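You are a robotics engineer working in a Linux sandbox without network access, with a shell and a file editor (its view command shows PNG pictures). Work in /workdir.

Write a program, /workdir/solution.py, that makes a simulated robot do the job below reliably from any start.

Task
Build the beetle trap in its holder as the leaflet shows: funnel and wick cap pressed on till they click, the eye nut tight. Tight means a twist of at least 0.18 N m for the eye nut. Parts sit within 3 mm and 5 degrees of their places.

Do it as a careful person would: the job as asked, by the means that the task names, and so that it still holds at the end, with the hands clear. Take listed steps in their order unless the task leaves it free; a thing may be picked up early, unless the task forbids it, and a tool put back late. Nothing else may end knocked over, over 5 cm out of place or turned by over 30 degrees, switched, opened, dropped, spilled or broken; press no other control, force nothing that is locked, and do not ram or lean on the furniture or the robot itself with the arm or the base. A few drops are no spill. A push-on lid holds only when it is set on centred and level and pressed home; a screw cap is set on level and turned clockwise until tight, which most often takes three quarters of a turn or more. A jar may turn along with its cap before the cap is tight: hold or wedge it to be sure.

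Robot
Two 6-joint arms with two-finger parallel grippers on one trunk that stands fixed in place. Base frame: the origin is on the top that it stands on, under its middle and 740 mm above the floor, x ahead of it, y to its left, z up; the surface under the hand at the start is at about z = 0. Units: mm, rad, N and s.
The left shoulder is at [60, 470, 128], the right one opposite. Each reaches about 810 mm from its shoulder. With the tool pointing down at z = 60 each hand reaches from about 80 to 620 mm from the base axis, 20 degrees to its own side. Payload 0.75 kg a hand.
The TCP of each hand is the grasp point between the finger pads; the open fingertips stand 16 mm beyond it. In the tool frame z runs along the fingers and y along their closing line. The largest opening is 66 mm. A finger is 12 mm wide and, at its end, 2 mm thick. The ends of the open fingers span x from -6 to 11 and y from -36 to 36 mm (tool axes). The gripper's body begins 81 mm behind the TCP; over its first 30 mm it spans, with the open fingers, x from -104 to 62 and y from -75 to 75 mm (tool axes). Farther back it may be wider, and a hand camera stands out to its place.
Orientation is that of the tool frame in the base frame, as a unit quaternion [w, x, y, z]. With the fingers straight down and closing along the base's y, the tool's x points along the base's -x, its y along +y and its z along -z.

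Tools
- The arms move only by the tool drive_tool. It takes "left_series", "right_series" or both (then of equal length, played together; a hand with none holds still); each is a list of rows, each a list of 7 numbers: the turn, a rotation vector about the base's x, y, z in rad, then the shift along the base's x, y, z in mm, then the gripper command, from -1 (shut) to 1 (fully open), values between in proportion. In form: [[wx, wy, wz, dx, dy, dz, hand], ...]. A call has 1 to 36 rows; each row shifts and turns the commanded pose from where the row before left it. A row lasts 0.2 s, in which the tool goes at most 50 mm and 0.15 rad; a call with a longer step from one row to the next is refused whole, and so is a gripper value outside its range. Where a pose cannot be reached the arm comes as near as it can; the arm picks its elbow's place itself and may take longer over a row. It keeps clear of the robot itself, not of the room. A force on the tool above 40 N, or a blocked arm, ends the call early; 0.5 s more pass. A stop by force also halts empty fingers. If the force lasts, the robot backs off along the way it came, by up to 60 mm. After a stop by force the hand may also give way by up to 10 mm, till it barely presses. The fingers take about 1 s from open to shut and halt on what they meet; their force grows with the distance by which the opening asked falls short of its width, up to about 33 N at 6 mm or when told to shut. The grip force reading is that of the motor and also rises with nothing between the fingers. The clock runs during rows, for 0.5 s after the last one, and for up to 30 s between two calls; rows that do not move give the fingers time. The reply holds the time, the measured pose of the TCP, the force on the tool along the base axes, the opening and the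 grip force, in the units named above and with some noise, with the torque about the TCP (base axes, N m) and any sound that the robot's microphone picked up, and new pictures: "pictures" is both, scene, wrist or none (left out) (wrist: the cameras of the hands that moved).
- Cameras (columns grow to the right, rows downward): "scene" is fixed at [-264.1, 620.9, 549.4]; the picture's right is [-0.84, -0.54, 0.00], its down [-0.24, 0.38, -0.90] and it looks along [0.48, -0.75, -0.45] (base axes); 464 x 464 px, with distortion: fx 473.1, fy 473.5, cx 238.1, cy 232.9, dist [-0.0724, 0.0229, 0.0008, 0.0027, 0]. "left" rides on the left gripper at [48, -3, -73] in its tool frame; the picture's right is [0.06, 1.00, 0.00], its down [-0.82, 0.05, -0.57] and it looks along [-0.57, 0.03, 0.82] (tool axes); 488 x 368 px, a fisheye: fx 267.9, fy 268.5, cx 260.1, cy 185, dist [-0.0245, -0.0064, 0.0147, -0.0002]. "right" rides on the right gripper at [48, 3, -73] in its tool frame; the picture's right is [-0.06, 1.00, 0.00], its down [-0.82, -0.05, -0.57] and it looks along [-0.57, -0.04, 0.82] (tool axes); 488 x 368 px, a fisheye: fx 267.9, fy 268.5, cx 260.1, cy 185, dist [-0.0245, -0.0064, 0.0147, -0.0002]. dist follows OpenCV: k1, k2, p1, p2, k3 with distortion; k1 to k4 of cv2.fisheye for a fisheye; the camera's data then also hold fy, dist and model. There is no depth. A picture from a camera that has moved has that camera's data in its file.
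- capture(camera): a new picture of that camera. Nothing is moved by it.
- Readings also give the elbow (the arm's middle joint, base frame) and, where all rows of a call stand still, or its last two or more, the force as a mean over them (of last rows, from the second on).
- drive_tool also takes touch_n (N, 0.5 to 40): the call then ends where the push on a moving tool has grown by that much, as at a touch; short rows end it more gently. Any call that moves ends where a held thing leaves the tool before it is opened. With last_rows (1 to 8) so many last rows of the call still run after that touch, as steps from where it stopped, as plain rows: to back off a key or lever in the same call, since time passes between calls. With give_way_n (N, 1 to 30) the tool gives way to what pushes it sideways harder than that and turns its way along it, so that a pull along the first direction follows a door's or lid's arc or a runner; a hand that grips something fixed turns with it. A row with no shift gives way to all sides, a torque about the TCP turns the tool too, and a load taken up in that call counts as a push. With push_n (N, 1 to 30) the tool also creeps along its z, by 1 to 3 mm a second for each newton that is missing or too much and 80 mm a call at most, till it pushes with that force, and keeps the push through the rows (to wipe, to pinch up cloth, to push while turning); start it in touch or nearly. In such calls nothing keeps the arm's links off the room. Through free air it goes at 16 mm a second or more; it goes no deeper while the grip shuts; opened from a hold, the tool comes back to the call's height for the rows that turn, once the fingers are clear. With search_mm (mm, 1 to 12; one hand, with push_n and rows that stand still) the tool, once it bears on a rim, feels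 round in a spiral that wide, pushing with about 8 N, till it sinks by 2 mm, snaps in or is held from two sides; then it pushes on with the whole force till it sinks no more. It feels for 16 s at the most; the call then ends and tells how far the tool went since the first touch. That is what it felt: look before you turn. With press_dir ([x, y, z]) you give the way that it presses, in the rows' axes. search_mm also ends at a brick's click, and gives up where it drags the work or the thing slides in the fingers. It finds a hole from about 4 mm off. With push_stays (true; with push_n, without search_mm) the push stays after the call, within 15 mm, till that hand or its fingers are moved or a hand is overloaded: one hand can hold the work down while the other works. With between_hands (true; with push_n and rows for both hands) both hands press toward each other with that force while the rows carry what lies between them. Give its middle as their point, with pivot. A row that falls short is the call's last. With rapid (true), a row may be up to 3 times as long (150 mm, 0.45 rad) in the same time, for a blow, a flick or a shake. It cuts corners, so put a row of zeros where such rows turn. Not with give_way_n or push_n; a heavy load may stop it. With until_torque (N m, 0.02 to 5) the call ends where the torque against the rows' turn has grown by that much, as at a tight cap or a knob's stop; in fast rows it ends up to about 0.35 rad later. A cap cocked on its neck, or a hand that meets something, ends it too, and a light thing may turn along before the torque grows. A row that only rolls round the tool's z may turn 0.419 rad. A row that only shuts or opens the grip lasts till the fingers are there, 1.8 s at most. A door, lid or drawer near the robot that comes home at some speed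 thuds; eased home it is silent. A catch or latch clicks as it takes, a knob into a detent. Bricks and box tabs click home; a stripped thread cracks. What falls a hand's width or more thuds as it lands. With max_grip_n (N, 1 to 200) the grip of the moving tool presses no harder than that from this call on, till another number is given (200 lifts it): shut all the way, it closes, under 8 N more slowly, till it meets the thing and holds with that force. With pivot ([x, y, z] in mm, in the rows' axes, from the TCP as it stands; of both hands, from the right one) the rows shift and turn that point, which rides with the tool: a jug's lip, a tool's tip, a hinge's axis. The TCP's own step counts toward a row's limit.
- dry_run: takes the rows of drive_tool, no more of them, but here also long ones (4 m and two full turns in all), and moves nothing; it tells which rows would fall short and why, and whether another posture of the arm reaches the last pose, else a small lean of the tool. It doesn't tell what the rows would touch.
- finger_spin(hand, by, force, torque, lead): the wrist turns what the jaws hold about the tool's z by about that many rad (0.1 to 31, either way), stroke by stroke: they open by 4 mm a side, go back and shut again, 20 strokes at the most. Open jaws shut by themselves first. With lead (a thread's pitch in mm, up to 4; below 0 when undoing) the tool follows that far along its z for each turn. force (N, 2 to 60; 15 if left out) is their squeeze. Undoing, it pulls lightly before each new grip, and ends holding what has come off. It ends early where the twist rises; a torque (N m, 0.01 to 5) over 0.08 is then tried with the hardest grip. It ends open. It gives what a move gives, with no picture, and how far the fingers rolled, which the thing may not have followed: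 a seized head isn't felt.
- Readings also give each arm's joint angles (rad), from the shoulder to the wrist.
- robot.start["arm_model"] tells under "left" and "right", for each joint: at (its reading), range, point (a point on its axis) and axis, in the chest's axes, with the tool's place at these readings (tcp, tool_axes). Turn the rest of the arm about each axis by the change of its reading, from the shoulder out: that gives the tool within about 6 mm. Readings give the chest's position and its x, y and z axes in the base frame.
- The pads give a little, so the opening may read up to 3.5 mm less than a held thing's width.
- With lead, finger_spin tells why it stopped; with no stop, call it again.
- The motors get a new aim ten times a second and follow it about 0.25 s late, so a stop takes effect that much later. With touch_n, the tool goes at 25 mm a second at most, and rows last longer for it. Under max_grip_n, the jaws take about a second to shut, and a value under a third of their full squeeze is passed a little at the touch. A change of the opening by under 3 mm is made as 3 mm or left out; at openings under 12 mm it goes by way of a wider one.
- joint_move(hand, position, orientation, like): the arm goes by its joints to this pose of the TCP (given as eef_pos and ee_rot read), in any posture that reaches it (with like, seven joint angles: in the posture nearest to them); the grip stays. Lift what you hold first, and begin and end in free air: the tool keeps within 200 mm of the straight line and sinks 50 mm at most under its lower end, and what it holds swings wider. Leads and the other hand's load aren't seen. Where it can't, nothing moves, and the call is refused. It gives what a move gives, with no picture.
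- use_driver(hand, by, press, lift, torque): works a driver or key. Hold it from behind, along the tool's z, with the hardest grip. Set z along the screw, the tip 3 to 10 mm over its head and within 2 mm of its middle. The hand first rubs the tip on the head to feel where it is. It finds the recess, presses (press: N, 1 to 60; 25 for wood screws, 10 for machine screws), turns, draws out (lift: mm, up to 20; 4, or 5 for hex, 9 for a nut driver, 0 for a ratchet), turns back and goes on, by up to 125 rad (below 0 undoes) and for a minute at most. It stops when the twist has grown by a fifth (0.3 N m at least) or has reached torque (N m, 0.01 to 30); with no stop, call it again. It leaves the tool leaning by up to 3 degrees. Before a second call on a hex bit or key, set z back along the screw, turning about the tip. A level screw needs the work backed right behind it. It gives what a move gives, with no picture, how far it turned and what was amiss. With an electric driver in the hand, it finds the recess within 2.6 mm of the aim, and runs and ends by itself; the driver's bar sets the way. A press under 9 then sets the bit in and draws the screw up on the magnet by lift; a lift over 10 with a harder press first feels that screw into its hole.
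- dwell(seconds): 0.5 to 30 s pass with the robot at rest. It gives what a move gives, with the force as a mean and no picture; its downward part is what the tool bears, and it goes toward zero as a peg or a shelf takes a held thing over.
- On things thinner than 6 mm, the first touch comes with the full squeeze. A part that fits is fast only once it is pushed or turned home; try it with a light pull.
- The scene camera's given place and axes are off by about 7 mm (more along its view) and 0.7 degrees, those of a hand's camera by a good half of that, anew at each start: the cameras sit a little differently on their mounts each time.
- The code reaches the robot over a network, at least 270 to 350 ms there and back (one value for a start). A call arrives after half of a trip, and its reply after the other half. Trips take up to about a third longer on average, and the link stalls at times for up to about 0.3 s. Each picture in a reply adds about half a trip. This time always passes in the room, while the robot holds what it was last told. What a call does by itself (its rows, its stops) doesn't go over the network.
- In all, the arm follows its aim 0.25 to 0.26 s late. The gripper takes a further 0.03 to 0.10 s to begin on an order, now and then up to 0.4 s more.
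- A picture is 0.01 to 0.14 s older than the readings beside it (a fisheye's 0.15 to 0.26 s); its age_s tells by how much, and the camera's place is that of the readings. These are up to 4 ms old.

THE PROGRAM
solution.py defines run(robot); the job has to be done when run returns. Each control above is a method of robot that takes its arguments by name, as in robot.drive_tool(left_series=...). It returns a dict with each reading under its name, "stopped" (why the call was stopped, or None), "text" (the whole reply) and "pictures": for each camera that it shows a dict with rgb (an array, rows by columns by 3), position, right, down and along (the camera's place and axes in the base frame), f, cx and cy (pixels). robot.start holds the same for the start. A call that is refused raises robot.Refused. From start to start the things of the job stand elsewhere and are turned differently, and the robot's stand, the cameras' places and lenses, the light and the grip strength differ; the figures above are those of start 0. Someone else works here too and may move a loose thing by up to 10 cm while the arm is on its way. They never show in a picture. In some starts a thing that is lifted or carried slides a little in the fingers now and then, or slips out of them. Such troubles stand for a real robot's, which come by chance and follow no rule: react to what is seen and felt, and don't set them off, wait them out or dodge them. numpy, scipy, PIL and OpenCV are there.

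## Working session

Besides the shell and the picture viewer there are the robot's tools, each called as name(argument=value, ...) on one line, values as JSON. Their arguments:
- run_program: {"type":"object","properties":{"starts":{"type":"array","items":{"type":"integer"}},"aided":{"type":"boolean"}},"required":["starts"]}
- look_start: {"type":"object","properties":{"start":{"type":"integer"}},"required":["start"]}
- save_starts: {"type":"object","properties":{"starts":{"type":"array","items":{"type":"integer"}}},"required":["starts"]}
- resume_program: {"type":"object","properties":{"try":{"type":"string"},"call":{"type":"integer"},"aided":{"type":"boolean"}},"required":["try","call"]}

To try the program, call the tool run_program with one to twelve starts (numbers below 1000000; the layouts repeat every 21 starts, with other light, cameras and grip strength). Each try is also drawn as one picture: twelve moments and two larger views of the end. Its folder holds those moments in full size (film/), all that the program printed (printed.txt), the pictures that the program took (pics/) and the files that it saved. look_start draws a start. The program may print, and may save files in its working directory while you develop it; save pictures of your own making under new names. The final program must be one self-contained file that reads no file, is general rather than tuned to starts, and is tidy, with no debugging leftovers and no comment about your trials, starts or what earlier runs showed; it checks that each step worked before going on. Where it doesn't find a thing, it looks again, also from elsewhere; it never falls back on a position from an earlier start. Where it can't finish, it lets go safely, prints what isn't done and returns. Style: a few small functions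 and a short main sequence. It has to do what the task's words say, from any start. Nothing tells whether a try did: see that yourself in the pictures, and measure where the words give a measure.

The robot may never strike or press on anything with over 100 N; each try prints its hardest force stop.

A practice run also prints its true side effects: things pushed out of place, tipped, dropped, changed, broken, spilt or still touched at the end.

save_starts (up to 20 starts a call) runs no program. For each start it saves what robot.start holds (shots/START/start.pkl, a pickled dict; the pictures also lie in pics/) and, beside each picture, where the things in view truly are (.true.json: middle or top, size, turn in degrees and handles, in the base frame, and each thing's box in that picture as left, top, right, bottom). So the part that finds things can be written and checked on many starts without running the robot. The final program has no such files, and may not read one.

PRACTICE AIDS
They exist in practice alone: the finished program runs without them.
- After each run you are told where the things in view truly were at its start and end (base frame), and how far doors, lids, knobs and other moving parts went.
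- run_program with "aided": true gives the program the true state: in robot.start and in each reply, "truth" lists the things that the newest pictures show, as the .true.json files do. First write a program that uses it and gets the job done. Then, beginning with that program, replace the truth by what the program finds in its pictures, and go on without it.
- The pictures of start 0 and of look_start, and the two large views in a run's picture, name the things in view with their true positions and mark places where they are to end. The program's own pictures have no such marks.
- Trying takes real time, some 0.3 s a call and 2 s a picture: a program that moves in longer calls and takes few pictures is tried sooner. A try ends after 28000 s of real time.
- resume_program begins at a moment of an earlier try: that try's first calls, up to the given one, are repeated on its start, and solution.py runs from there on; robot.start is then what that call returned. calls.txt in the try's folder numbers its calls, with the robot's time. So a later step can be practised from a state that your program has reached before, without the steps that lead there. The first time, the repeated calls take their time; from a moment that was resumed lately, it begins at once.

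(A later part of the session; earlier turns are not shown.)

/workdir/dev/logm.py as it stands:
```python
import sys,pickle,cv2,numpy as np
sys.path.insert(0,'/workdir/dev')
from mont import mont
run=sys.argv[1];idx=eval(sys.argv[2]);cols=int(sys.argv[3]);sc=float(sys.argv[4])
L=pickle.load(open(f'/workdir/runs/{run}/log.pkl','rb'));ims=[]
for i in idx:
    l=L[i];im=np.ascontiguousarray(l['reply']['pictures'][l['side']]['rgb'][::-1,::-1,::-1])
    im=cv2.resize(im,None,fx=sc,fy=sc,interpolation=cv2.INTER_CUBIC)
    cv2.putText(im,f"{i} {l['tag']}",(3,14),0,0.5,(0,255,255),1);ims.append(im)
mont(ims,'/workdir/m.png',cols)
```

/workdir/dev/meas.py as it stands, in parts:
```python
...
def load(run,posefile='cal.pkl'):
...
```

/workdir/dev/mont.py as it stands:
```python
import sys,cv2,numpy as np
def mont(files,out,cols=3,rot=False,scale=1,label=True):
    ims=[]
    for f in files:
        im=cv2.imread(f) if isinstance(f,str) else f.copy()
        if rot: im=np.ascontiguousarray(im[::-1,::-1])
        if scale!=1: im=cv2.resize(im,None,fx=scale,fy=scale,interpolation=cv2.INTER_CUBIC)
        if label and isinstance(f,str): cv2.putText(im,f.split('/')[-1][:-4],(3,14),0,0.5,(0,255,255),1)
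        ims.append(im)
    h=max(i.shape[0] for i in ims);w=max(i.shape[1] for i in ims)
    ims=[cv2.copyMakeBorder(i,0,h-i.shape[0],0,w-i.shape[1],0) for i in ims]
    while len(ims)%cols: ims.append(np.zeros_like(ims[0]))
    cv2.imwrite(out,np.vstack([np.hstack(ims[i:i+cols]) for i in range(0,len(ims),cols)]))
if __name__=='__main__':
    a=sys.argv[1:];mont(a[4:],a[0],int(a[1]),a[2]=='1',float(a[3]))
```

View /workdir/start0/pics/000_scene.png

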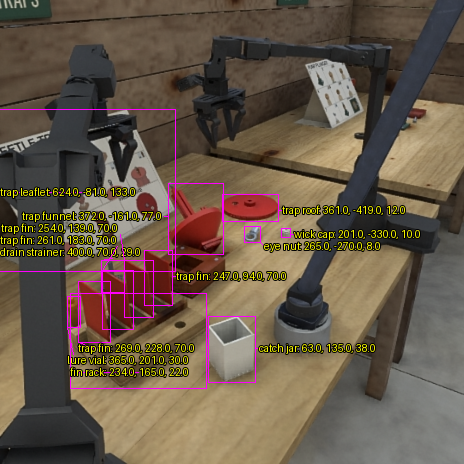

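```bash
cd /workdir && cat tab.py && python3 tab.py && python3 dev/logm.py 005_start0 "[0,2,6,9,11,13,16,17,19,22,26,31]" 4 1 && cat dev/mkcal.py dev/fitk.py dev/x4.py
```

```text
import json,glob,pickle
for s in range(21):
    th={}
    try:
      for c in ['scene','left','right']:
        for t in json.load(open(f'shots/{s}/pics/000_{c}.true.json'))['things']:
            th[(t['name'],tuple(t['centre']))]=t
    except Exception as e: continue
    d=pickle.load(open(f'shots/{s}/start.pkl','rb'))
    print('---',s,d['left_eef_pos'],d['right_eef_pos'],d['pictures']['scene']['position'],d['chest position'], d['arm_model']['left']['point'][0])
    for k in sorted(th):
        t=th[k];print('  ',t['name'],[int(x) for x in t['centre']],[int(x) for x in t['size']],t['yaw'],t['tilt'],{a:b for a,b in t.items() if a not in('name','centre','size','yaw','tilt','box','foot_top_z')} or '')
--- 0 [343.5, 88.6, 257.1] [336.5, -249.1, 248.6] [-264.1  620.9  549.4] [0.0, -0.2, 128.0] [60.0, 470.0, -48.0]
   catch jar [63, 135, 38] [54, 54, 75] 152.0 0 
   drain strainer [400, 70, 29] [45, 45, 58] 140.0 0 
   eye nut [265, -270, 8] [35, 20, 51] -174.0 104 
   fin rack [234, 165, 22] [190, 140, 44] -99.0 0 
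   lure vial [365, 201, 30] [26, 26, 60] -74.0 0 
   trap fin [247, 94, 70] [66, 3, 124] -9.0 0 
   trap fin [254, 139, 70] [66, 3, 124] -9.0 0 
   trap fin [261, 183, 70] [66, 3, 124] -9.0 0 
   trap fin [269, 228, 70] [66, 3, 124] -9.0 0 
   trap funnel [372, -161, 77] [136, 136, 198] 162.0 54 
   trap leaflet [624, -81, 133] [420, 193, 265] -90.0 0 
   trap roof [361, -419, 12] [157, 157, 24] 63.0 0 
   wick cap [201, -330, 10] [22, 22, 19] -147.0 0 
--- 1 [352.6, 40.8, 221.1] [318.3, -271.6, 283.7] [-392.   543.9  552.5] [-0.0, 0.0, 128.0] [60.0, 470.0, -48.0]
   catch jar [341, 88, 38] [54, 54, 75] 120.0 0 
   drain strainer [244, 20, 29] [45, 45, 58] 43.0 0 
   eye nut [-32, -315, 8] [35, 20, 51] -123.0 104 
   fin rack [189, 200, 22] [190, 140, 44] -73.0 0 
   lure vial [89, -76, 30] [26, 26, 60] -81.0 0 
   trap fin [192, 272, 70] [66, 3, 124] 17.0 0 
   trap fin [205, 228, 70] [66, 3, 124] 17.0 0 
   trap fin [218, 185, 70] [66, 3, 124] 17.0 0 
   trap fin [231, 142, 70] [66, 3, 124] 17.0 0 
   trap funnel [248, -216, 77] [136, 136, 198] 24.0 54 
   trap leaflet [482, -185, 133] [420, 193, 265] -85.0 0 
   trap roof [359, -546, 12] [157, 157, 24] -149.0 0 
   wick cap [231, -385, 10] [22, 22, 19] 23.0 0 
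--- 2 [395.9, 469.6, 256.9] [284.9, -352.0, 260.9] [-457.4  677.1  471.2] [0.1, 0.1, 128.2] [60.0, 470.0, -48.0]
   catch jar [174, -129, 38] [54, 54, 75] 69.0 0 
   drain strainer [359, 244, 29] [45, 45, 58] -9.0 0 
   eye nut [467, -287, 8] [35, 20, 51] 43.0 104 
   lure vial [105, -19, 30] [26, 26, 60] -98.0 0 
   trap fin [331, 122, 70] [66, 3, 124] 2.0 0 
   trap fin [332, 77, 70] [66, 3, 124] 2.0 0 
   trap fin [334, 32, 70] [66, 3, 124] 2.0 0 
   trap fin [335, -13, 70] [66, 3, 124] 2.0 0 
   trap funnel [290, -310, 99] [136, 136, 198] -90.0 0 
   trap roof [304, -524, 12] [157, 157, 24] -41.0 0 
   wick cap [163, -321, 10] [22, 22, 19] 110.0 0 
--- 3 [344.3, 86.4, 221.8] [322.9, -146.2, 243.9] [-400.2 1828.3 1037.8] [0.0, -0.0, 127.9] [60.0, 470.0, -48.0]
   catch jar [138, 282, 38] [54, 54, 75] 58.0 0 
   drain strainer [403, 235, 29] [45, 45, 58] 92.0 0 
   eye nut [408, -200, 8] [35, 20, 51] 133.0 104 
   fin rack [281, 163, 22] [190, 140, 44] -93.0 0 
   lure vial [372, 0, 30] [26, 26, 60] -58.0 0 
   trap fin [302, 95, 70] [66, 3, 124] -3.0 0 
   trap fin [304, 140, 70] [66, 3, 124] -3.0 0 
   trap fin [306, 185, 70] [66, 3, 124] -3.0 0 
   trap fin [308, 230, 70] [66, 3, 124] -3.0 0 
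   trap funnel [152, -46, 77] [136, 136, 198] 151.0 54 
   trap leaflet [576, 77, 133] [420, 193, 265] -91.0 0 
   trap roof [288, -394, 12] [157, 157, 24] 100.0 0 
   wick cap [152, -349, 10] [22, 22, 19] 2.0 0 
--- 4 [394.8, 469.7, 203.1] [347.0, -375.8, 309.8] [ 93.5 996.5 356.8] [-0.0, -0.2, 128.2] [60.0, 470.0, -48.0]
   catch jar [150, -61, 38] [54, 54, 75] -49.0 0 
   drain strainer [391, -234, 29] [45, 45, 58] 94.0 0 
   eye nut [332, -328, 8] [35, 20, 51] 72.0 104 
   fin rack [256, 122, 22] [190, 140, 44] -116.0 0 
   lure vial [409, 54, 30] [26, 26, 60] -53.0 0 
   trap fin [247, 51, 70] [66, 3, 124] -26.0 0 
   trap fin [267, 92, 70] [66, 3, 124] -26.0 0 
   trap fin [287, 132, 70] [66, 3, 124] -26.0 0 
   trap fin [307, 172, 70] [66, 3, 124] -26.0 0 
   trap funnel [16, -216, 77] [136, 136, 198] 156.0 54 
   trap leaflet [589, -196, 133] [420, 193, 265] -100.0 0 
   trap roof [357, -613, 12] [157, 157, 24] 30.0 0 
   wick cap [409, -359, 10] [22, 22, 19] 132.0 0 
--- 5 [396.2, 470.7, 265.0] [302.7, -379.7, 270.3] [-1172.  -1097.    595.9] [-0.0, 0.1, 128.0] [60.0, 470.0, -48.0]
   catch jar [108, -156, 38] [54, 54, 75] -155.0 0 
   drain strainer [103, -69, 29] [45, 45, 58] -78.0 0 
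   eye nut [145, -239, 8] [35, 20, 51] -17.0 104 
   fin rack [289, 123, 22] [190, 140, 44] -102.0 0 
   lure vial [166, 108, 30] [26, 26, 60] -24.0 0 
   trap fin [298, 52, 70] [66, 3, 124] -12.0 0 
   trap fin [308, 96, 70] [66, 3, 124] -12.0 0 
   trap fin [317, 140, 70] [66, 3, 124] -12.0 0 
   trap fin [327, 184, 70] [66, 3, 124] -12.0 0 
   trap funnel [403, -207, 77] [136, 136, 198] -74.0 54 
   trap leaflet [635, -143, 133] [420, 193, 265] -100.0 0 
   trap roof [322, -400, 12] [157, 157, 24] 81.0 0 
   wick cap [234, -599, 10] [22, 22, 19] -23.0 0 
--- 6 [290.3, -1.1, 221.5] [287.1, -415.1, 253.6] [ -137.6 -1059.8   501.6] [-0.1, -0.1, 128.0] [60.0, 470.0, -48.0]
   catch jar [166, -38, 38] [54, 54, 75] 152.0 0 
   drain strainer [437, -287, 29] [45, 45, 58] 54.0 0 
   eye nut [170, -326, 8] [35, 20, 51] -142.0 104 
   fin rack [341, 97, 22] [190, 140, 44] -67.0 0 
   lure vial [453, -177, 30] [26, 26, 60] -136.0 0 
   trap fin [337, 169, 70] [66, 3, 124] 23.0 0 
   trap fin [355, 127, 70] [66, 3, 124] 23.0 0 
   trap fin [372, 86, 70] [66, 3, 124] 23.0 0 
   trap fin [390, 44, 70] [66, 3, 124] 23.0 0 
   trap funnel [169, -208, 77] [136, 136, 198] 144.0 54 
   trap leaflet [617, -174, 133] [420, 193, 265] -95.0 0 
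   trap roof [367, -545, 12] [157, 157, 24] -119.0 0 
   wick cap [193, -566, 10] [22, 22, 19] 110.0 0 
--- 7 [348.9, 66.4, 248.7] [315.8, -161.3, 249.3] [-384.8  534.9  364.4] [0.0, 0.1, 128.1] [60.0, 470.0, -48.0]
   catch jar [405, 216, 38] [54, 54, 75] -41.0 0 
   drain strainer [354, -200, 29] [45, 45, 58] -22.0 0 
   eye nut [369, -71, 8] [35, 20, 51] 172.0 104 
   fin rack [146, 145, 22] [190, 140, 44] -101.0 0 
   lure vial [288, 104, 30] [26, 26, 60] 103.0 0 
   trap fin [156, 74, 70] [66, 3, 124] -11.0 0 
   trap fin [165, 118, 70] [66, 3, 124] -11.0 0 
   trap fin [174, 162, 70] [66, 3, 124] -11.0 0 
   trap fin [183, 207, 70] [66, 3, 124] -11.0 0 
   trap funnel [230, -209, 77] [136, 136, 198] 7.0 54 
   trap leaflet [601, -154, 133] [420, 193, 265] -86.0 0 
   trap roof [362, -457, 12] [157, 157, 24] 93.0 0 
   wick cap [185, -103, 10] [22, 22, 19] 69.0 0 
--- 8 [290.2, 0.1, 221.0] [278.7, -420.0, 340.8] [-698.6 -987.1  517.8] [0.1, 0.2, 128.0] [60.0, 470.0, -48.0]
   catch jar [423, -52, 38] [54, 54, 75] 56.0 0 
   drain strainer [410, 158, 29] [45, 45, 58] -168.0 0 
   eye nut [51, -299, 8] [35, 20, 51] 80.0 104 
   fin rack [235, 126, 22] [190, 140, 44] -75.0 0 
   lure vial [156, -83, 30] [26, 26, 60] -160.0 0 
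   trap fin [241, 198, 70] [66, 3, 124] 15.0 0 
   trap fin [252, 154, 70] [66, 3, 124] 15.0 0 
   trap fin [264, 110, 70] [66, 3, 124] 15.0 0 
   trap fin [275, 67, 70] [66, 3, 124] 15.0 0 
   trap funnel [197, -283, 77] [136, 136, 198] -76.0 54 
   trap leaflet [609, -192, 133] [420, 193, 265] -100.0 0 
   trap roof [340, -486, 12] [157, 157, 24] -162.0 0 
   wick cap [181, -400, 10] [22, 22, 19] 101.0 0 
--- 9 [396.2, 469.8, 250.8] [385.9, -377.4, 255.3] [  257.5 -1408.9   388.1] [-0.0, -0.2, 128.1] [60.0, 470.0, -48.0]
   catch jar [190, -19, 38] [54, 54, 75] -56.0 0 
   drain strainer [429, -190, 29] [45, 45, 58] -130.0 0 
   eye nut [268, -320, 8] [35, 20, 51] 0.0 104 
   lure vial [144, 227, 30] [26, 26, 60] 122.0 0 
   trap fin [358, 14, 70] [66, 3, 124] -34.0 0 
   trap fin [383, 51, 70] [66, 3, 124] -34.0 0 
   trap fin [408, 89, 70] [66, 3, 124] -34.0 0 
   trap fin [432, 126, 70] [66, 3, 124] -34.0 0 
   trap funnel [106, -222, 77] [136, 136, 198] 3.0 54 
   trap leaflet [639, -139, 133] [420, 193, 265] -78.0 0 
   trap roof [261, -488, 12] [157, 157, 24] 71.0 0 
   wick cap [234, -237, 10] [22, 22, 19] 151.0 0 
--- 10 [279.6, 77.4, 270.1] [384.7, -238.4, 223.4] [-924.9 1567.9  966. ] [-0.2, -0.1, 128.1] [60.0, 470.0, -48.0]
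   catch jar [403, 284, 38] [54, 54, 75] 170.0 0 
   drain strainer [182, -33, 29] [45, 45, 58] 134.0 0 
   eye nut [111, -331, 8] [35, 20, 51] -114.0 104 
   fin rack [167, 166, 22] [190, 140, 44] -101.0 0 
   lure vial [274, -47, 38] [26, 26, 60] 29.0 0 
   trap fin [178, 95, 70] [66, 3, 124] -11.0 0 
   trap fin [187, 139, 70] [66, 3, 124] -11.0 0 
   trap fin [195, 183, 70] [66, 3, 124] -11.0 0 
   trap fin [203, 228, 70] [66, 3, 124] -11.0 0 
   trap funnel [248, -158, 78] [136, 136, 198] 165.0 63 
   trap leaflet [613, -19, 133] [420, 193, 265] -86.0 0 
   trap roof [333, -397, 12] [157, 157, 24] -74.0 0 
   wick cap [166, -185, 10] [22, 22, 19] 132.0 0 
--- 11 [396.4, 469.7, 289.3] [306.3, -376.0, 293.5] [-577.8  627.5  507.8] [0.2, 0.1, 128.0] [60.0, 470.0, -48.0]
   catch jar [320, -213, 38] [54, 54, 75] -121.0 0 
   drain strainer [333, -43, 29] [45, 45, 58] 116.0 0 
   eye nut [112, -311, 8] [35, 20, 51] -111.0 104 
   lure vial [173, 24, 30] [26, 26, 60] -137.0 0 
   trap fin [71, 257, 70] [66, 3, 124] 19.0 0 
   trap fin [86, 214, 70] [66, 3, 124] 19.0 0 
   trap fin [100, 172, 70] [66, 3, 124] 19.0 0 
   trap fin [115, 129, 70] [66, 3, 124] 19.0 0 
   trap funnel [87, -159, 99] [136, 136, 198] -88.0 1 
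   trap leaflet [495, -28, 133] [420, 193, 265] -90.0 0 
   trap roof [403, -478, 12] [157, 157, 24] 161.0 0 
   wick cap [151, -608, 10] [22, 22, 19] 42.0 0 
--- 12 [395.0, 470.4, 203.6] [299.8, -411.3, 326.7] [-501.   640.4  458.2] [-0.1, 0.1, 127.8] [60.0, 470.0, -48.0]
   catch jar [171, -14, 38] [54, 54, 75] -132.0 0 
   drain strainer [358, -42, 29] [45, 45, 58] -78.0 0 
   eye nut [91, -50, 8] [35, 20, 51] 2.0 104 
   fin rack [270, 168, 22] [190, 140, 44] -89.0 0 
   lure vial [162, 126, 30] [26, 26, 60] 93.0 0 
   trap fin [292, 236, 70] [66, 3, 124] 1.0 0 
   trap fin [293, 191, 70] [66, 3, 124] 1.0 0 
   trap fin [294, 146, 70] [66, 3, 124] 1.0 0 
   trap fin [295, 101, 70] [66, 3, 124] 1.0 0 
   trap funnel [317, -256, 77] [136, 136, 198] -29.0 54 
   trap leaflet [514, -193, 133] [420, 193, 265] -90.0 0 
   trap roof [257, -511, 12] [157, 157, 24] -175.0 0 
   wick cap [104, -354, 10] [22, 22, 19] 86.0 0 
--- 13 [395.3, 469.6, 203.7] [282.5, -309.3, 328.6] [-1576.4 -1551.3   829.5] [0.0, 0.1, 127.9] [60.0, 470.0, -48.0]
   catch jar [216, -6, 38] [54, 54, 75] -110.0 0 
   drain strainer [172, 75, 29] [45, 45, 58] -157.0 0 
   eye nut [223, -490, 8] [35, 20, 51] -5.0 104 
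   fin rack [398, 137, 22] [190, 140, 44] -70.0 0 
   lure vial [294, -34, 30] [26, 26, 60] -57.0 0 
   trap fin [398, 208, 70] [66, 3, 124] 20.0 0 
   trap fin [413, 166, 70] [66, 3, 124] 20.0 0 
   trap fin [428, 124, 70] [66, 3, 124] 20.0 0 
   trap fin [443, 81, 70] [66, 3, 124] 20.0 0 
   trap funnel [69, -239, 77] [136, 136, 198] 126.0 54 
   trap leaflet [616, -219, 133] [420, 193, 265] -104.0 0 
   trap roof [360, -620, 12] [157, 157, 24] -17.0 0 
   wick cap [313, -397, 10] [22, 22, 19] 97.0 0 
--- 14 [395.1, 469.6, 204.7] [297.1, -403.1, 329.7] [ -18.7 -364.3 1131.6] [0.1, -0.1, 127.8] [60.0, 470.0, -48.0]
   catch jar [170, -232, 38] [54, 54, 75] 29.0 0 
   drain strainer [117, 182, 29] [45, 45, 58] -24.0 0 
   eye nut [243, -337, 8] [35, 20, 51] 94.0 104 
   fin rack [297, 129, 22] [190, 140, 44] -89.0 0 
   lure vial [461, -30, 30] [26, 26, 60] 15.0 0 
   trap fin [319, 197, 70] [66, 3, 124] 1.0 0 
   trap fin [320, 152, 70] [66, 3, 124] 1.0 0 
   trap fin [321, 107, 70] [66, 3, 124] 1.0 0 
   trap fin [322, 62, 70] [66, 3, 124] 1.0 0 
   trap funnel [414, -166, 77] [136, 136, 198] 69.0 54 
   trap roof [253, -531, 12] [157, 157, 24] -13.0 0 
   wick cap [388, -347, 10] [22, 22, 19] 70.0 0 
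--- 15 [395.3, 469.5, 204.1] [326.5, -431.3, 307.5] [-1157.2 -1289.    741.9] [-0.2, -0.0, 128.0] [60.0, 470.0, -48.0]
   catch jar [76, -230, 38] [54, 54, 75] 14.0 0 
   drain strainer [125, -136, 29] [45, 45, 58] -12.0 0 
   eye nut [239, -221, 8] [35, 20, 51] -128.0 104 
   fin rack [322, 140, 22] [190, 140, 44] -59.0 0 
   lure vial [159, 52, 30] [26, 26, 60] -122.0 0 
   trap fin [308, 211, 70] [66, 3, 124] 31.0 0 
   trap fin [331, 172, 70] [66, 3, 124] 31.0 0 
   trap fin [354, 133, 70] [66, 3, 124] 31.0 0 
   trap fin [377, 94, 70] [66, 3, 124] 31.0 0 
   trap funnel [309, -358, 77] [136, 136, 198] 167.0 54 
   trap roof [486, -571, 12] [157, 157, 24] -100.0 0 
   wick cap [354, -579, 10] [22, 22, 19] 126.0 0 
--- 16 [395.4, 469.3, 218.9] [440.7, -396.5, 222.6] [-411.1  763.3  470.2] [0.0, -0.0, 127.9] [60.0, 470.0, -48.0]
   catch jar [96, -20, 38] [54, 54, 75] -38.0 0 
   drain strainer [428, -90, 29] [45, 45, 58] 108.0 0 
   fin rack [368, 138, 22] [190, 140, 44] -124.0 0 
   lure vial [143, 181, 30] [26, 26, 60] -149.0 0 
   trap fin [349, 68, 70] [66, 3, 124] -34.0 0 
   trap fin [375, 106, 70] [66, 3, 124] -34.0 0 
   trap fin [400, 143, 70] [66, 3, 124] -34.0 0 
   trap fin [425, 180, 70] [66, 3, 124] -34.0 0 
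   trap funnel [207, -259, 77] [136, 136, 198] -165.0 54 
   trap leaflet [633, -110, 133] [420, 193, 265] -82.0 0 
   trap roof [389, -526, 12] [157, 157, 24] 11.0 0 
   wick cap [360, -227, 10] [22, 22, 19] 141.0 0 
--- 17 [290.0, 12.7, 221.3] [270.0, -320.2, 351.5] [185.8 764.2 443.8] [-0.1, -0.1, 127.9] [60.0, 470.0, -48.0]
   catch jar [131, -114, 38] [54, 54, 75] -74.0 0 
   drain strainer [374, 109, 29] [45, 45, 58] 65.0 0 
   eye nut [134, -343, 8] [35, 20, 51] -140.0 104 
   fin rack [196, 185, 22] [190, 140, 44] -118.0 0 
   lure vial [425, 276, 30] [26, 26, 60] -51.0 0 
   trap fin [185, 114, 70] [66, 3, 124] -28.0 0 
   trap fin [206, 154, 70] [66, 3, 124] -28.0 0 
   trap fin [228, 193, 70] [66, 3, 124] -28.0 0 
   trap fin [249, 233, 70] [66, 3, 124] -28.0 0 
   trap funnel [410, -268, 77] [136, 136, 198] -88.0 54 
   trap leaflet [651, -163, 133] [420, 193, 265] -102.0 0 
   trap roof [321, -498, 12] [157, 157, 24] -100.0 0 
   wick cap [176, -191, 10] [22, 22, 19] -75.0 0 
--- 18 [395.5, 469.7, 239.1] [331.1, -368.2, 245.0] [-492.7  703.   530.4] [-0.1, -0.0, 128.1] [60.0, 470.0, -48.0]
   catch jar [126, 5, 38] [54, 54, 75] 122.0 0 
   drain strainer [205, -320, 29] [45, 45, 58] 94.0 0 
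   eye nut [189, -390, 8] [35, 20, 51] 139.0 104 
   fin rack [312, 107, 22] [190, 140, 44] -104.0 0 
   lure vial [355, -116, 30] [26, 26, 60] -28.0 0 
   trap fin [318, 36, 70] [66, 3, 124] -14.0 0 
   trap fin [329, 80, 70] [66, 3, 124] -14.0 0 
   trap fin [340, 124, 70] [66, 3, 124] -14.0 0 
   trap fin [351, 167, 70] [66, 3, 124] -14.0 0 
   trap funnel [325, -361, 77] [136, 136, 198] -100.0 54 
   trap leaflet [565, -63, 133] [420, 193, 265] -91.0 0 
   trap roof [441, -538, 12] [157, 157, 24] -144.0 0 
   wick cap [-1, -329, 10] [22, 22, 19] -48.0 0 
--- 19 [396.1, 469.7, 279.9] [345.7, -468.2, 285.6] [-502.3 -662.5  562.3] [0.1, -0.1, 128.0] [60.0, 470.0, -48.0]
   catch jar [253, -18, 38] [54, 54, 75] 4.0 0 
   drain strainer [391, 33, 29] [45, 45, 58] -150.0 0 
   eye nut [176, -273, 8] [35, 20, 51] -57.0 104 
   fin rack [233, 174, 22] [190, 140, 44] -87.0 0 
   lure vial [83, -215, 30] [26, 26, 60] -2.0 0 
   trap fin [253, 242, 70] [66, 3, 124] 3.0 0 
   trap fin [256, 197, 70] [66, 3, 124] 3.0 0 
   trap fin [258, 152, 70] [66, 3, 124] 3.0 0 
   trap fin [261, 107, 70] [66, 3, 124] 3.0 0 
   trap funnel [284, -268, 77] [136, 136, 198] -179.0 54 
   trap roof [331, -549, 12] [157, 157, 24] -67.0 0 
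   wick cap [232, -392, 10] [22, 22, 19] 7.0 0 
--- 20 [394.9, 470.1, 203.8] [303.5, -349.2, 330.8] [-1714.2 -1891.   1301.6] [0.1, 0.2, 128.0] [60.0, 470.0, -48.0]
   catch jar [163, -26, 38] [54, 54, 75] 90.0 0 
   drain strainer [428, 33, 29] [45, 45, 58] -60.0 0 
   eye nut [169, -108, 8] [35, 20, 51] -135.0 104 
   fin rack [267, 173, 22] [190, 140, 44] -91.0 0 
   lure vial [242, -3, 30] [26, 26, 60] -130.0 0 
   trap fin [290, 105, 70] [66, 3, 124] -1.0 0 
   trap fin [291, 150, 70] [66, 3, 124] -1.0 0 
   trap fin [291, 195, 70] [66, 3, 124] -1.0 0 
   trap fin [292, 240, 70] [66, 3, 124] -1.0 0 
   trap funnel [190, -265, 77] [136, 136, 198] -176.0 54 
   trap leaflet [608, -162, 133] [420, 193, 265] -94.0 0 
   trap roof [264, -531, 12] [157, 157, 24] 97.0 0 
   wick cap [387, -242, 10] [22, 22, 19] -143.0 0 
exec(open('/workdir/dev/fitk.py').read().rsplit("\nif __name__",1)[0])
L=pickle.load(open(sys.argv[1]+'/log.pkl','rb'));P,R,sd,m=pickle.load(open(sys.argv[1]+'/poses.pkl','rb'));groups=sys.argv[2:]
pics=[l['reply']['pictures'][l['side']] for l in L];N=len(L)
P0=np.array([campose(p)[0] for p in pics]);R0=np.array([campose(p)[1] for p in pics])
get=lambda x:(P0+x[:,:3],Rot.from_rotvec(x[:,3:]/200).as_matrix()@R0)
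x=np.c_[P-P0,Rot.from_matrix(R@R0.transpose(0,2,1)).as_rotvec()*200]
Bs=[basis(l['side'],l['last'][l['side']+'_joint angles'],P0[i],groups) for i,l in enumerate(L)]
n=Bs[0][0].shape[1];B=np.zeros((N*6,2*n))
for i,l in enumerate(L):o=n*(l['side']=='left');B[i*6:i*6+6,o:o+n]=Bs[i][0]
sig=np.r_[Bs[0][1],Bs[0][1]];Cv=(B*sig**2)@B.T+np.eye(N*6)*.2**2
for it in range(4):
    r=resid(*get(x),m);J=np.zeros((len(r),2,N*6))
    for k in range(N*6):
        y=x.copy().ravel();y[k]+=1e-3;J[:,:,k]=(resid(*get(y.reshape(N,6)),m)-r)/1e-3
    w=1/(1+(r**2).sum(1));Jw=(J*w[:,None,None]).reshape(-1,N*6);H=Jw.T@J.reshape(-1,N*6);g=H@x.ravel()-Jw.T@r.ravel()
    x=np.linalg.solve(H+np.linalg.inv(Cv),g).reshape(N,6)
th=sig**2*(B.T@np.linalg.solve(Cv,x.ravel()))
for k in(0,1):print('   ',' '.join(f'{a}={b:.2f}' for a,b in zip(Bs[0][2],th[k*n:k*n+n])))
P,R=get(x);T=np.tile(np.eye(4),(N,1,1));T[:,:3,:3]=R;T[:,:3,3]=P
pickle.dump(T,open(sys.argv[1]+'/cal.pkl','wb'))
exec(open('/workdir/dev/ba.py').read().rsplit("\nif __name__",1)[0])
def chain(side,q):
    m=1 if side=='right' else -1
    q1,q2,q4,q5,q6,q7=m*q[0],q[1],q[3],m*q[4],q[5],m*q[6]
    A=rv([0,0,q1])@rv([0,q2,0]);e=SH[side]+A@[59.5,0,300]
    B=A@rv([0,q4-np.pi/2,0]);w=e+B@[300,0,0]
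    B2=B@rv([q5,0,0]);C=B2@rv([0,q6,0])@rv([q7,0,0])
    pts=[SH[side],SH[side],e,w,w,w];ax=[np.array([0,0,1.]),A[:,1],A[:,1],B[:,0],B2[:,1],C[:,0]]
    tool=C@np.array([[0,0,1],[0,1,0],[-1,0,0.]])
    ms=[(0.8,(SH[side]+e)/2+[0,0,0],1),(0.7,(e+w)/2,2),(0.8,w+C[:,0]*80,4),(0.2,w+C[:,0]*110-tool[:,0]*50,5)]
    tau=[sum(np.cross(c-pts[j],[0,0,-9.81e-3*mm])@ax[j] for mm,c,k in ms if k>=j) for j in range(6)]
    return np.array(pts),np.array(ax),np.array(tau),w+C[:,0]*200,tool,A,B
def basis(side,q,campos,groups):
    pts,ax,tau,tcp,tool,A,B=chain(side,q);cols=[];sig=[];names=[]
    tw=lambda a,p:np.r_[np.cross(a,campos-p),a*200]
    tr=lambda a:np.r_[a,0,0,0]
    d=np.pi/180
    def add(n,c,s):cols.append(c);sig.append(s);names.append(n)
    for j in range(6):
        add(f'off{j}',tw(ax[j],pts[j])*d,2)
        if 'sag' in groups and j:add(f'sag{j}',tw(ax[j],pts[j])*d*tau[j],[0,.3,.5,2,2,5][j])
        if 'play' in groups and j:add(f'play{j}',tw(ax[j],pts[j])*d*np.tanh(tau[j]/0.03),.5)
        if 'gain' in groups:add(f'gain{j}',tw(ax[j],pts[j])*d*(q[[0,1,3,4,5,6][j]]-[.7,0,1.7,0,1.3,0][j]),1)
        if 'sin' in groups:
            add(f'sin{j}',tw(ax[j],pts[j])*d*np.sin(q[[0,1,3,4,5,6][j]]),1)
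            add(f'cos{j}',tw(ax[j],pts[j])*d*np.cos(q[[0,1,3,4,5,6][j]]),1)
    for k in range(3):
        add(f'camr{k}',tw(tool[:,k],campos)*d,1);add(f'camt{k}',tr(tool[:,k]),4)
        add(f'baset{k}',tr(np.eye(3)[k]),3)
        if 'base' in groups and k<2:add(f'baser{k}',tw(np.eye(3)[k],pts[0])*d,.5)
        if 'link' in groups:
            add(f'up{k}',tr(A[:,k]),2);add(f'fo{k}',tr(B[:,k]),2)
            if k!=1:add(f'upr{k}',tw(A[:,k],pts[2])*d,.5)
            if k==2:add(f'for{k}',tw(B[:,k],pts[3])*d,.5)
    return np.array(cols).T,np.array(sig),names
if __name__=='__main__':
  L=pickle.load(open(sys.argv[1]+'/log.pkl','rb'));P,R,sd,m=pickle.load(open(sys.argv[1]+'/poses.pkl','rb'))
  pics=[l['reply']['pictures'][l['side']] for l in L];N=len(L)
  P0=np.array([campose(p)[0] for p in pics]);R0=np.array([campose(p)[1] for p in pics])
  get=lambda x:(P0+x[:,:3],Rot.from_rotvec(x[:,3:]/200).as_matrix()@R0)
  x=np.c_[P-P0,Rot.from_matrix(R@R0.transpose(0,2,1)).as_rotvec()*200]
  r=resid(*get(x),m);J=np.zeros((len(r),2,N*6))
  for k in range(N*6):
      y=x.copy().ravel();y[k]+=1e-3;J[:,:,k]=(resid(*get(y.reshape(N,6)),m)-r)/1e-3
  w=1/(1+(r**2).sum(1));Jw=(J*w[:,None,None]).reshape(-1,N*6);H=Jw.T@J.reshape(-1,N*6);g=H@x.ravel()-Jw.T@r.ravel()
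  for groups in([],['sag'],['play'],['sag','play'],['gain'],['sin'],['link','base'],['sag','play','link','base'],['sag','play','link','base','gain']):
    Bs=[basis(l['side'],l['last'][l['side']+'_joint angles'],P0[i],groups) for i,l in enumerate(L)]
    n=Bs[0][0].shape[1];B=np.zeros((N*6,2*n))
    for i,l in enumerate(L):o=n*(l['side']=='left');B[i*6:i*6+6,o:o+n]=Bs[i][0]
    sig=np.r_[Bs[0][1],Bs[0][1]]
    best=None
    for s0 in(.1,.2,.3,.5,.7,1,1.5,2):
        Cv=(B*sig**2)@B.T+np.eye(N*6)*s0**2;A=H+np.linalg.inv(Cv);xx=np.linalg.solve(A,g)
        ev=0.5*g@xx-0.5*np.linalg.slogdet(A)[1]-0.5*np.linalg.slogdet(Cv)[1]-0.5*(2*g@x.ravel()-x.ravel()@H@x.ravel())
        if best is None or ev>best[0]:best=ev,s0,xx,Cv
    ev,s0,xx,Cv=best;th=sig**2*(B.T@np.linalg.solve(Cv,xx));res=(xx-B@th).reshape(N,6)
    print(groups,'ev %.1f'%ev,s0,'res',res.std(0))
    if groups in(['sag','play'],['sag','play','link','base','gain']):
        for k in(0,1):print('   ',' '.join(f'{a}={b:.2f}' for a,b in zip(Bs[0][2],th[k*n:k*n+n])))
import pickle
np.set_printoptions(precision=1,suppress=True,linewidth=170)
DOWN=np.diag([-1.,1,-1,1])
def run(robot):
    last=robot.start;out=open('o.txt','w')
    def rows(R,side='right'):
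        nonlocal last
        last=robot.drive_tool(**{side+'_series':[[float(x) for x in np.r_[g[3:],g[:3],1]] for g in R]})
    rows([gap(read_pose(last,'left'),shift(330,450,280)@DOWN)/12]*12,'left')
    T=shift(285,-80,230)@DOWN
    rows([gap(read_pose(last,'right'),T)/10]*10)
    v=lambda *a:np.r_[a,np.zeros(6-len(a))]
    def test(name,seqs):
        nonlocal T
        E=[];F=[];t0=last['t']
        for R in seqs:
            rows(R);T=nudge(T,np.sum(R,0));E.append(gap(T,read_pose(last,'right')));F.append(last['right_wrist_force'][1])
        E=np.array(E);print(name,round((last['t']-t0)/len(seqs),2),'\n x',E[:,0],'\n y',E[:,1],'\n z',E[:,2],'\n rx',E[:,3]*1000,'\n ry',E[:,4]*1000,'\n F',F,file=out)
    test('eps',[[v(0,0,1e-3*(-1)**k)] for k in range(8)])
    test('updown',[[v(0,0,15)]+[v(0,0,-3)]*5]*8)
    test('updown slow',[[v(0,0,10)]+[v(0,0,-3)]*2+[v(0,0,-.5)]*8+[v()]*2]*8)
    test('updown y+.3',[[v(0,.3,10)]+[v(0,0,-3)]*2+[v(0,0,-.5)]*8+[v()]*2]*12)
    test('y+.3',[[v(0,.3)]]*16)
    test('x+.3',[[v(.3)]]*16)
    test('roll',[[v(0,0,0,0,0,.05*(-1)**k)] for k in range(8)])
    out.close()
```

View /workdir/m.png

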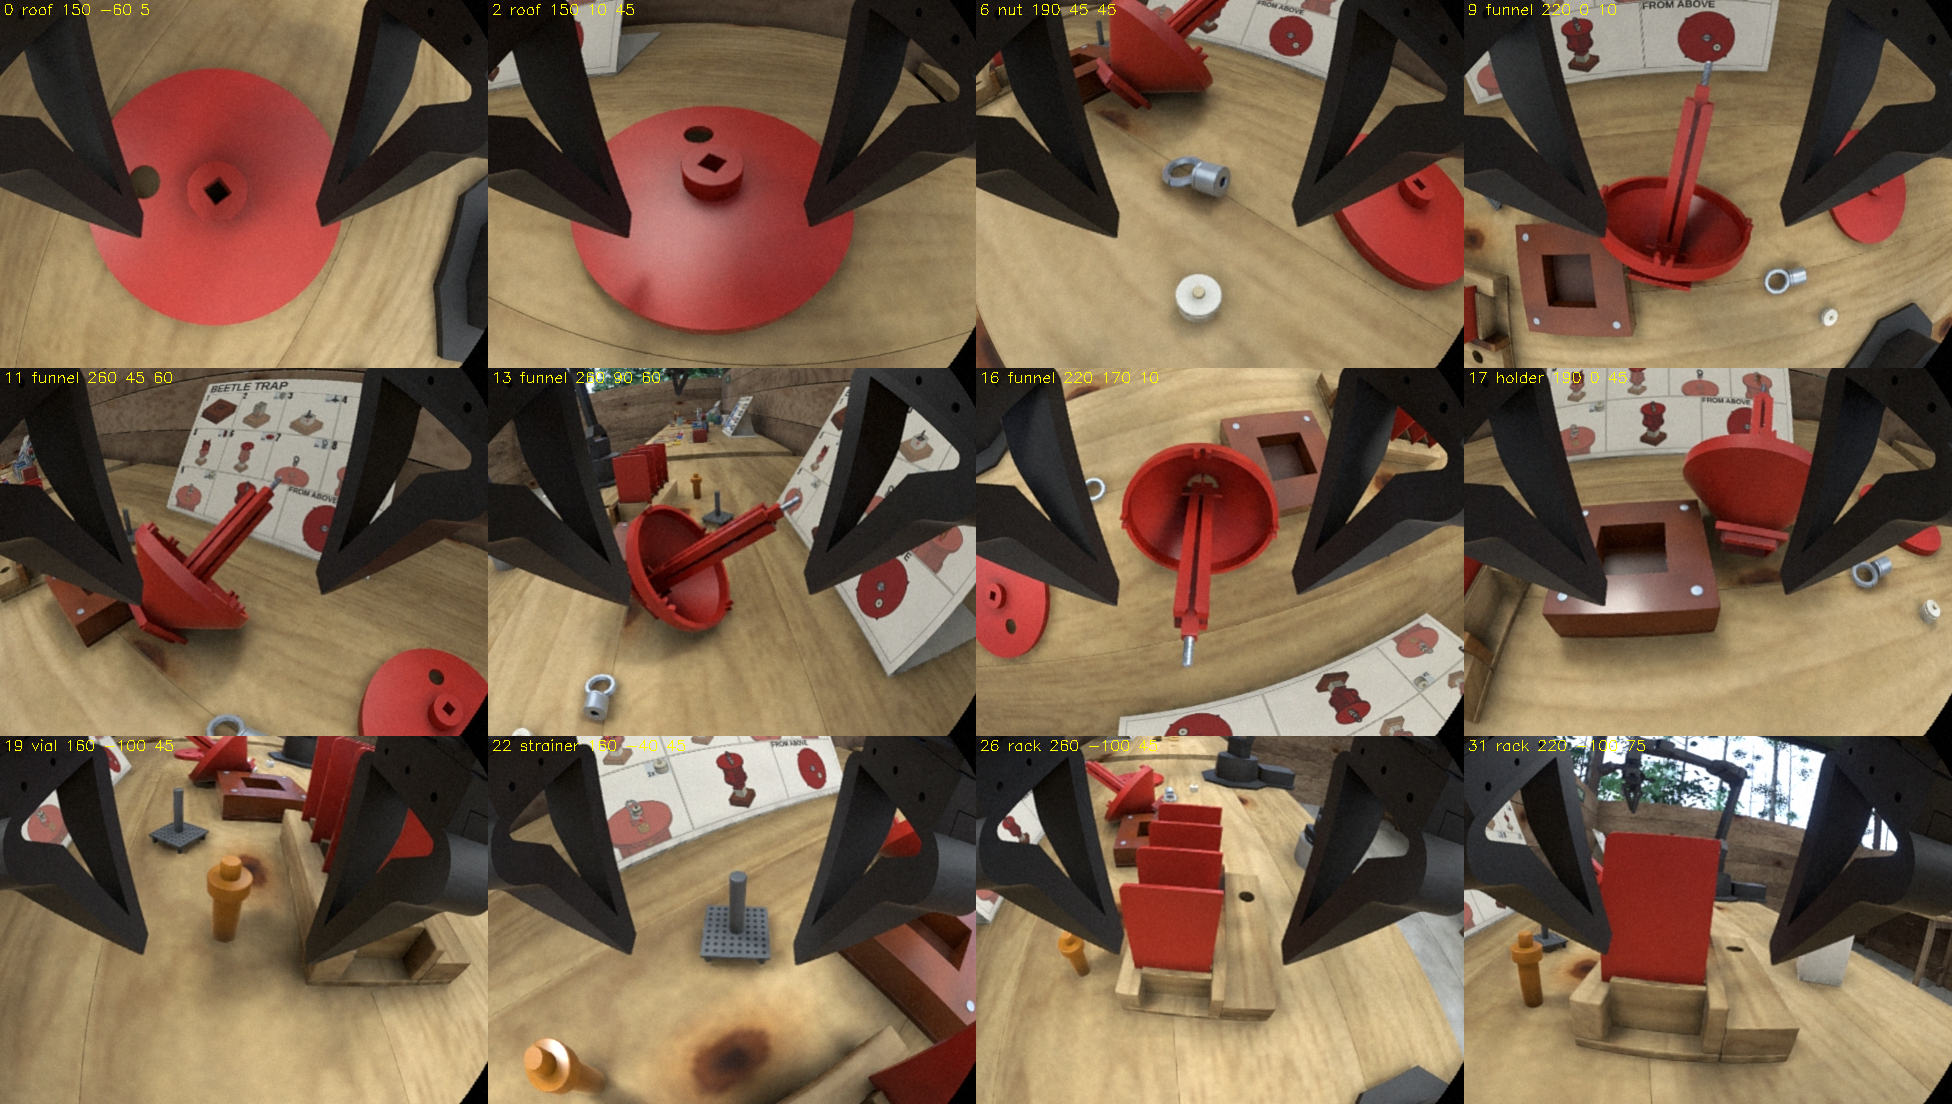

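```bash
cd /workdir && python3 - <<'E'
import pickle
L=pickle.load(open('runs/004_start0/log.pkl','rb'))
print([(i,l['tag']) for i,l in enumerate(L)])
E
ls runs/004_start0 runs/004_start0/pics | head -50; cat runs/011_start3/printed.txt | head -30; cat runs/011_start3/calls.txt | head -5
```

```text
[(0, ''), (1, ''), (2, ''), (3, ''), (4, ''), (5, ''), (6, ''), (7, ''), (8, ''), (9, ''), (10, ''), (11, ''), (12, '')]
runs/004_start0:
calls.txt
film
film.png
log.pkl
pics
printed.txt
solution.py

runs/004_start0/pics:
000_left.json
000_left.png
000_right.json
000_right.png
000_scene.json
000_scene.png
004_right.json
004_right.png
006_right.json
006_right.png
008_right.json
008_right.png
011_right.json
011_right.png
013_right.json
013_right.png
015_right.json
015_right.png
018_right.json
018_right.png
020_right.json
020_right.png
022_right.json
022_right.png
025_right.json
025_right.png
027_right.json
027_right.png
029_right.json
029_right.png
032_right.json
032_right.png
1 3.1 s drive_tool
2 6.0 s drive_tool
3 7.1 s drive_tool
4 8.1 s drive_tool
5 9.2 s drive_tool
```

```bash
cd /workdir && python3 dev/logm.py 004_start0 "range(12)" 4 1
```

```text
(no output)
```

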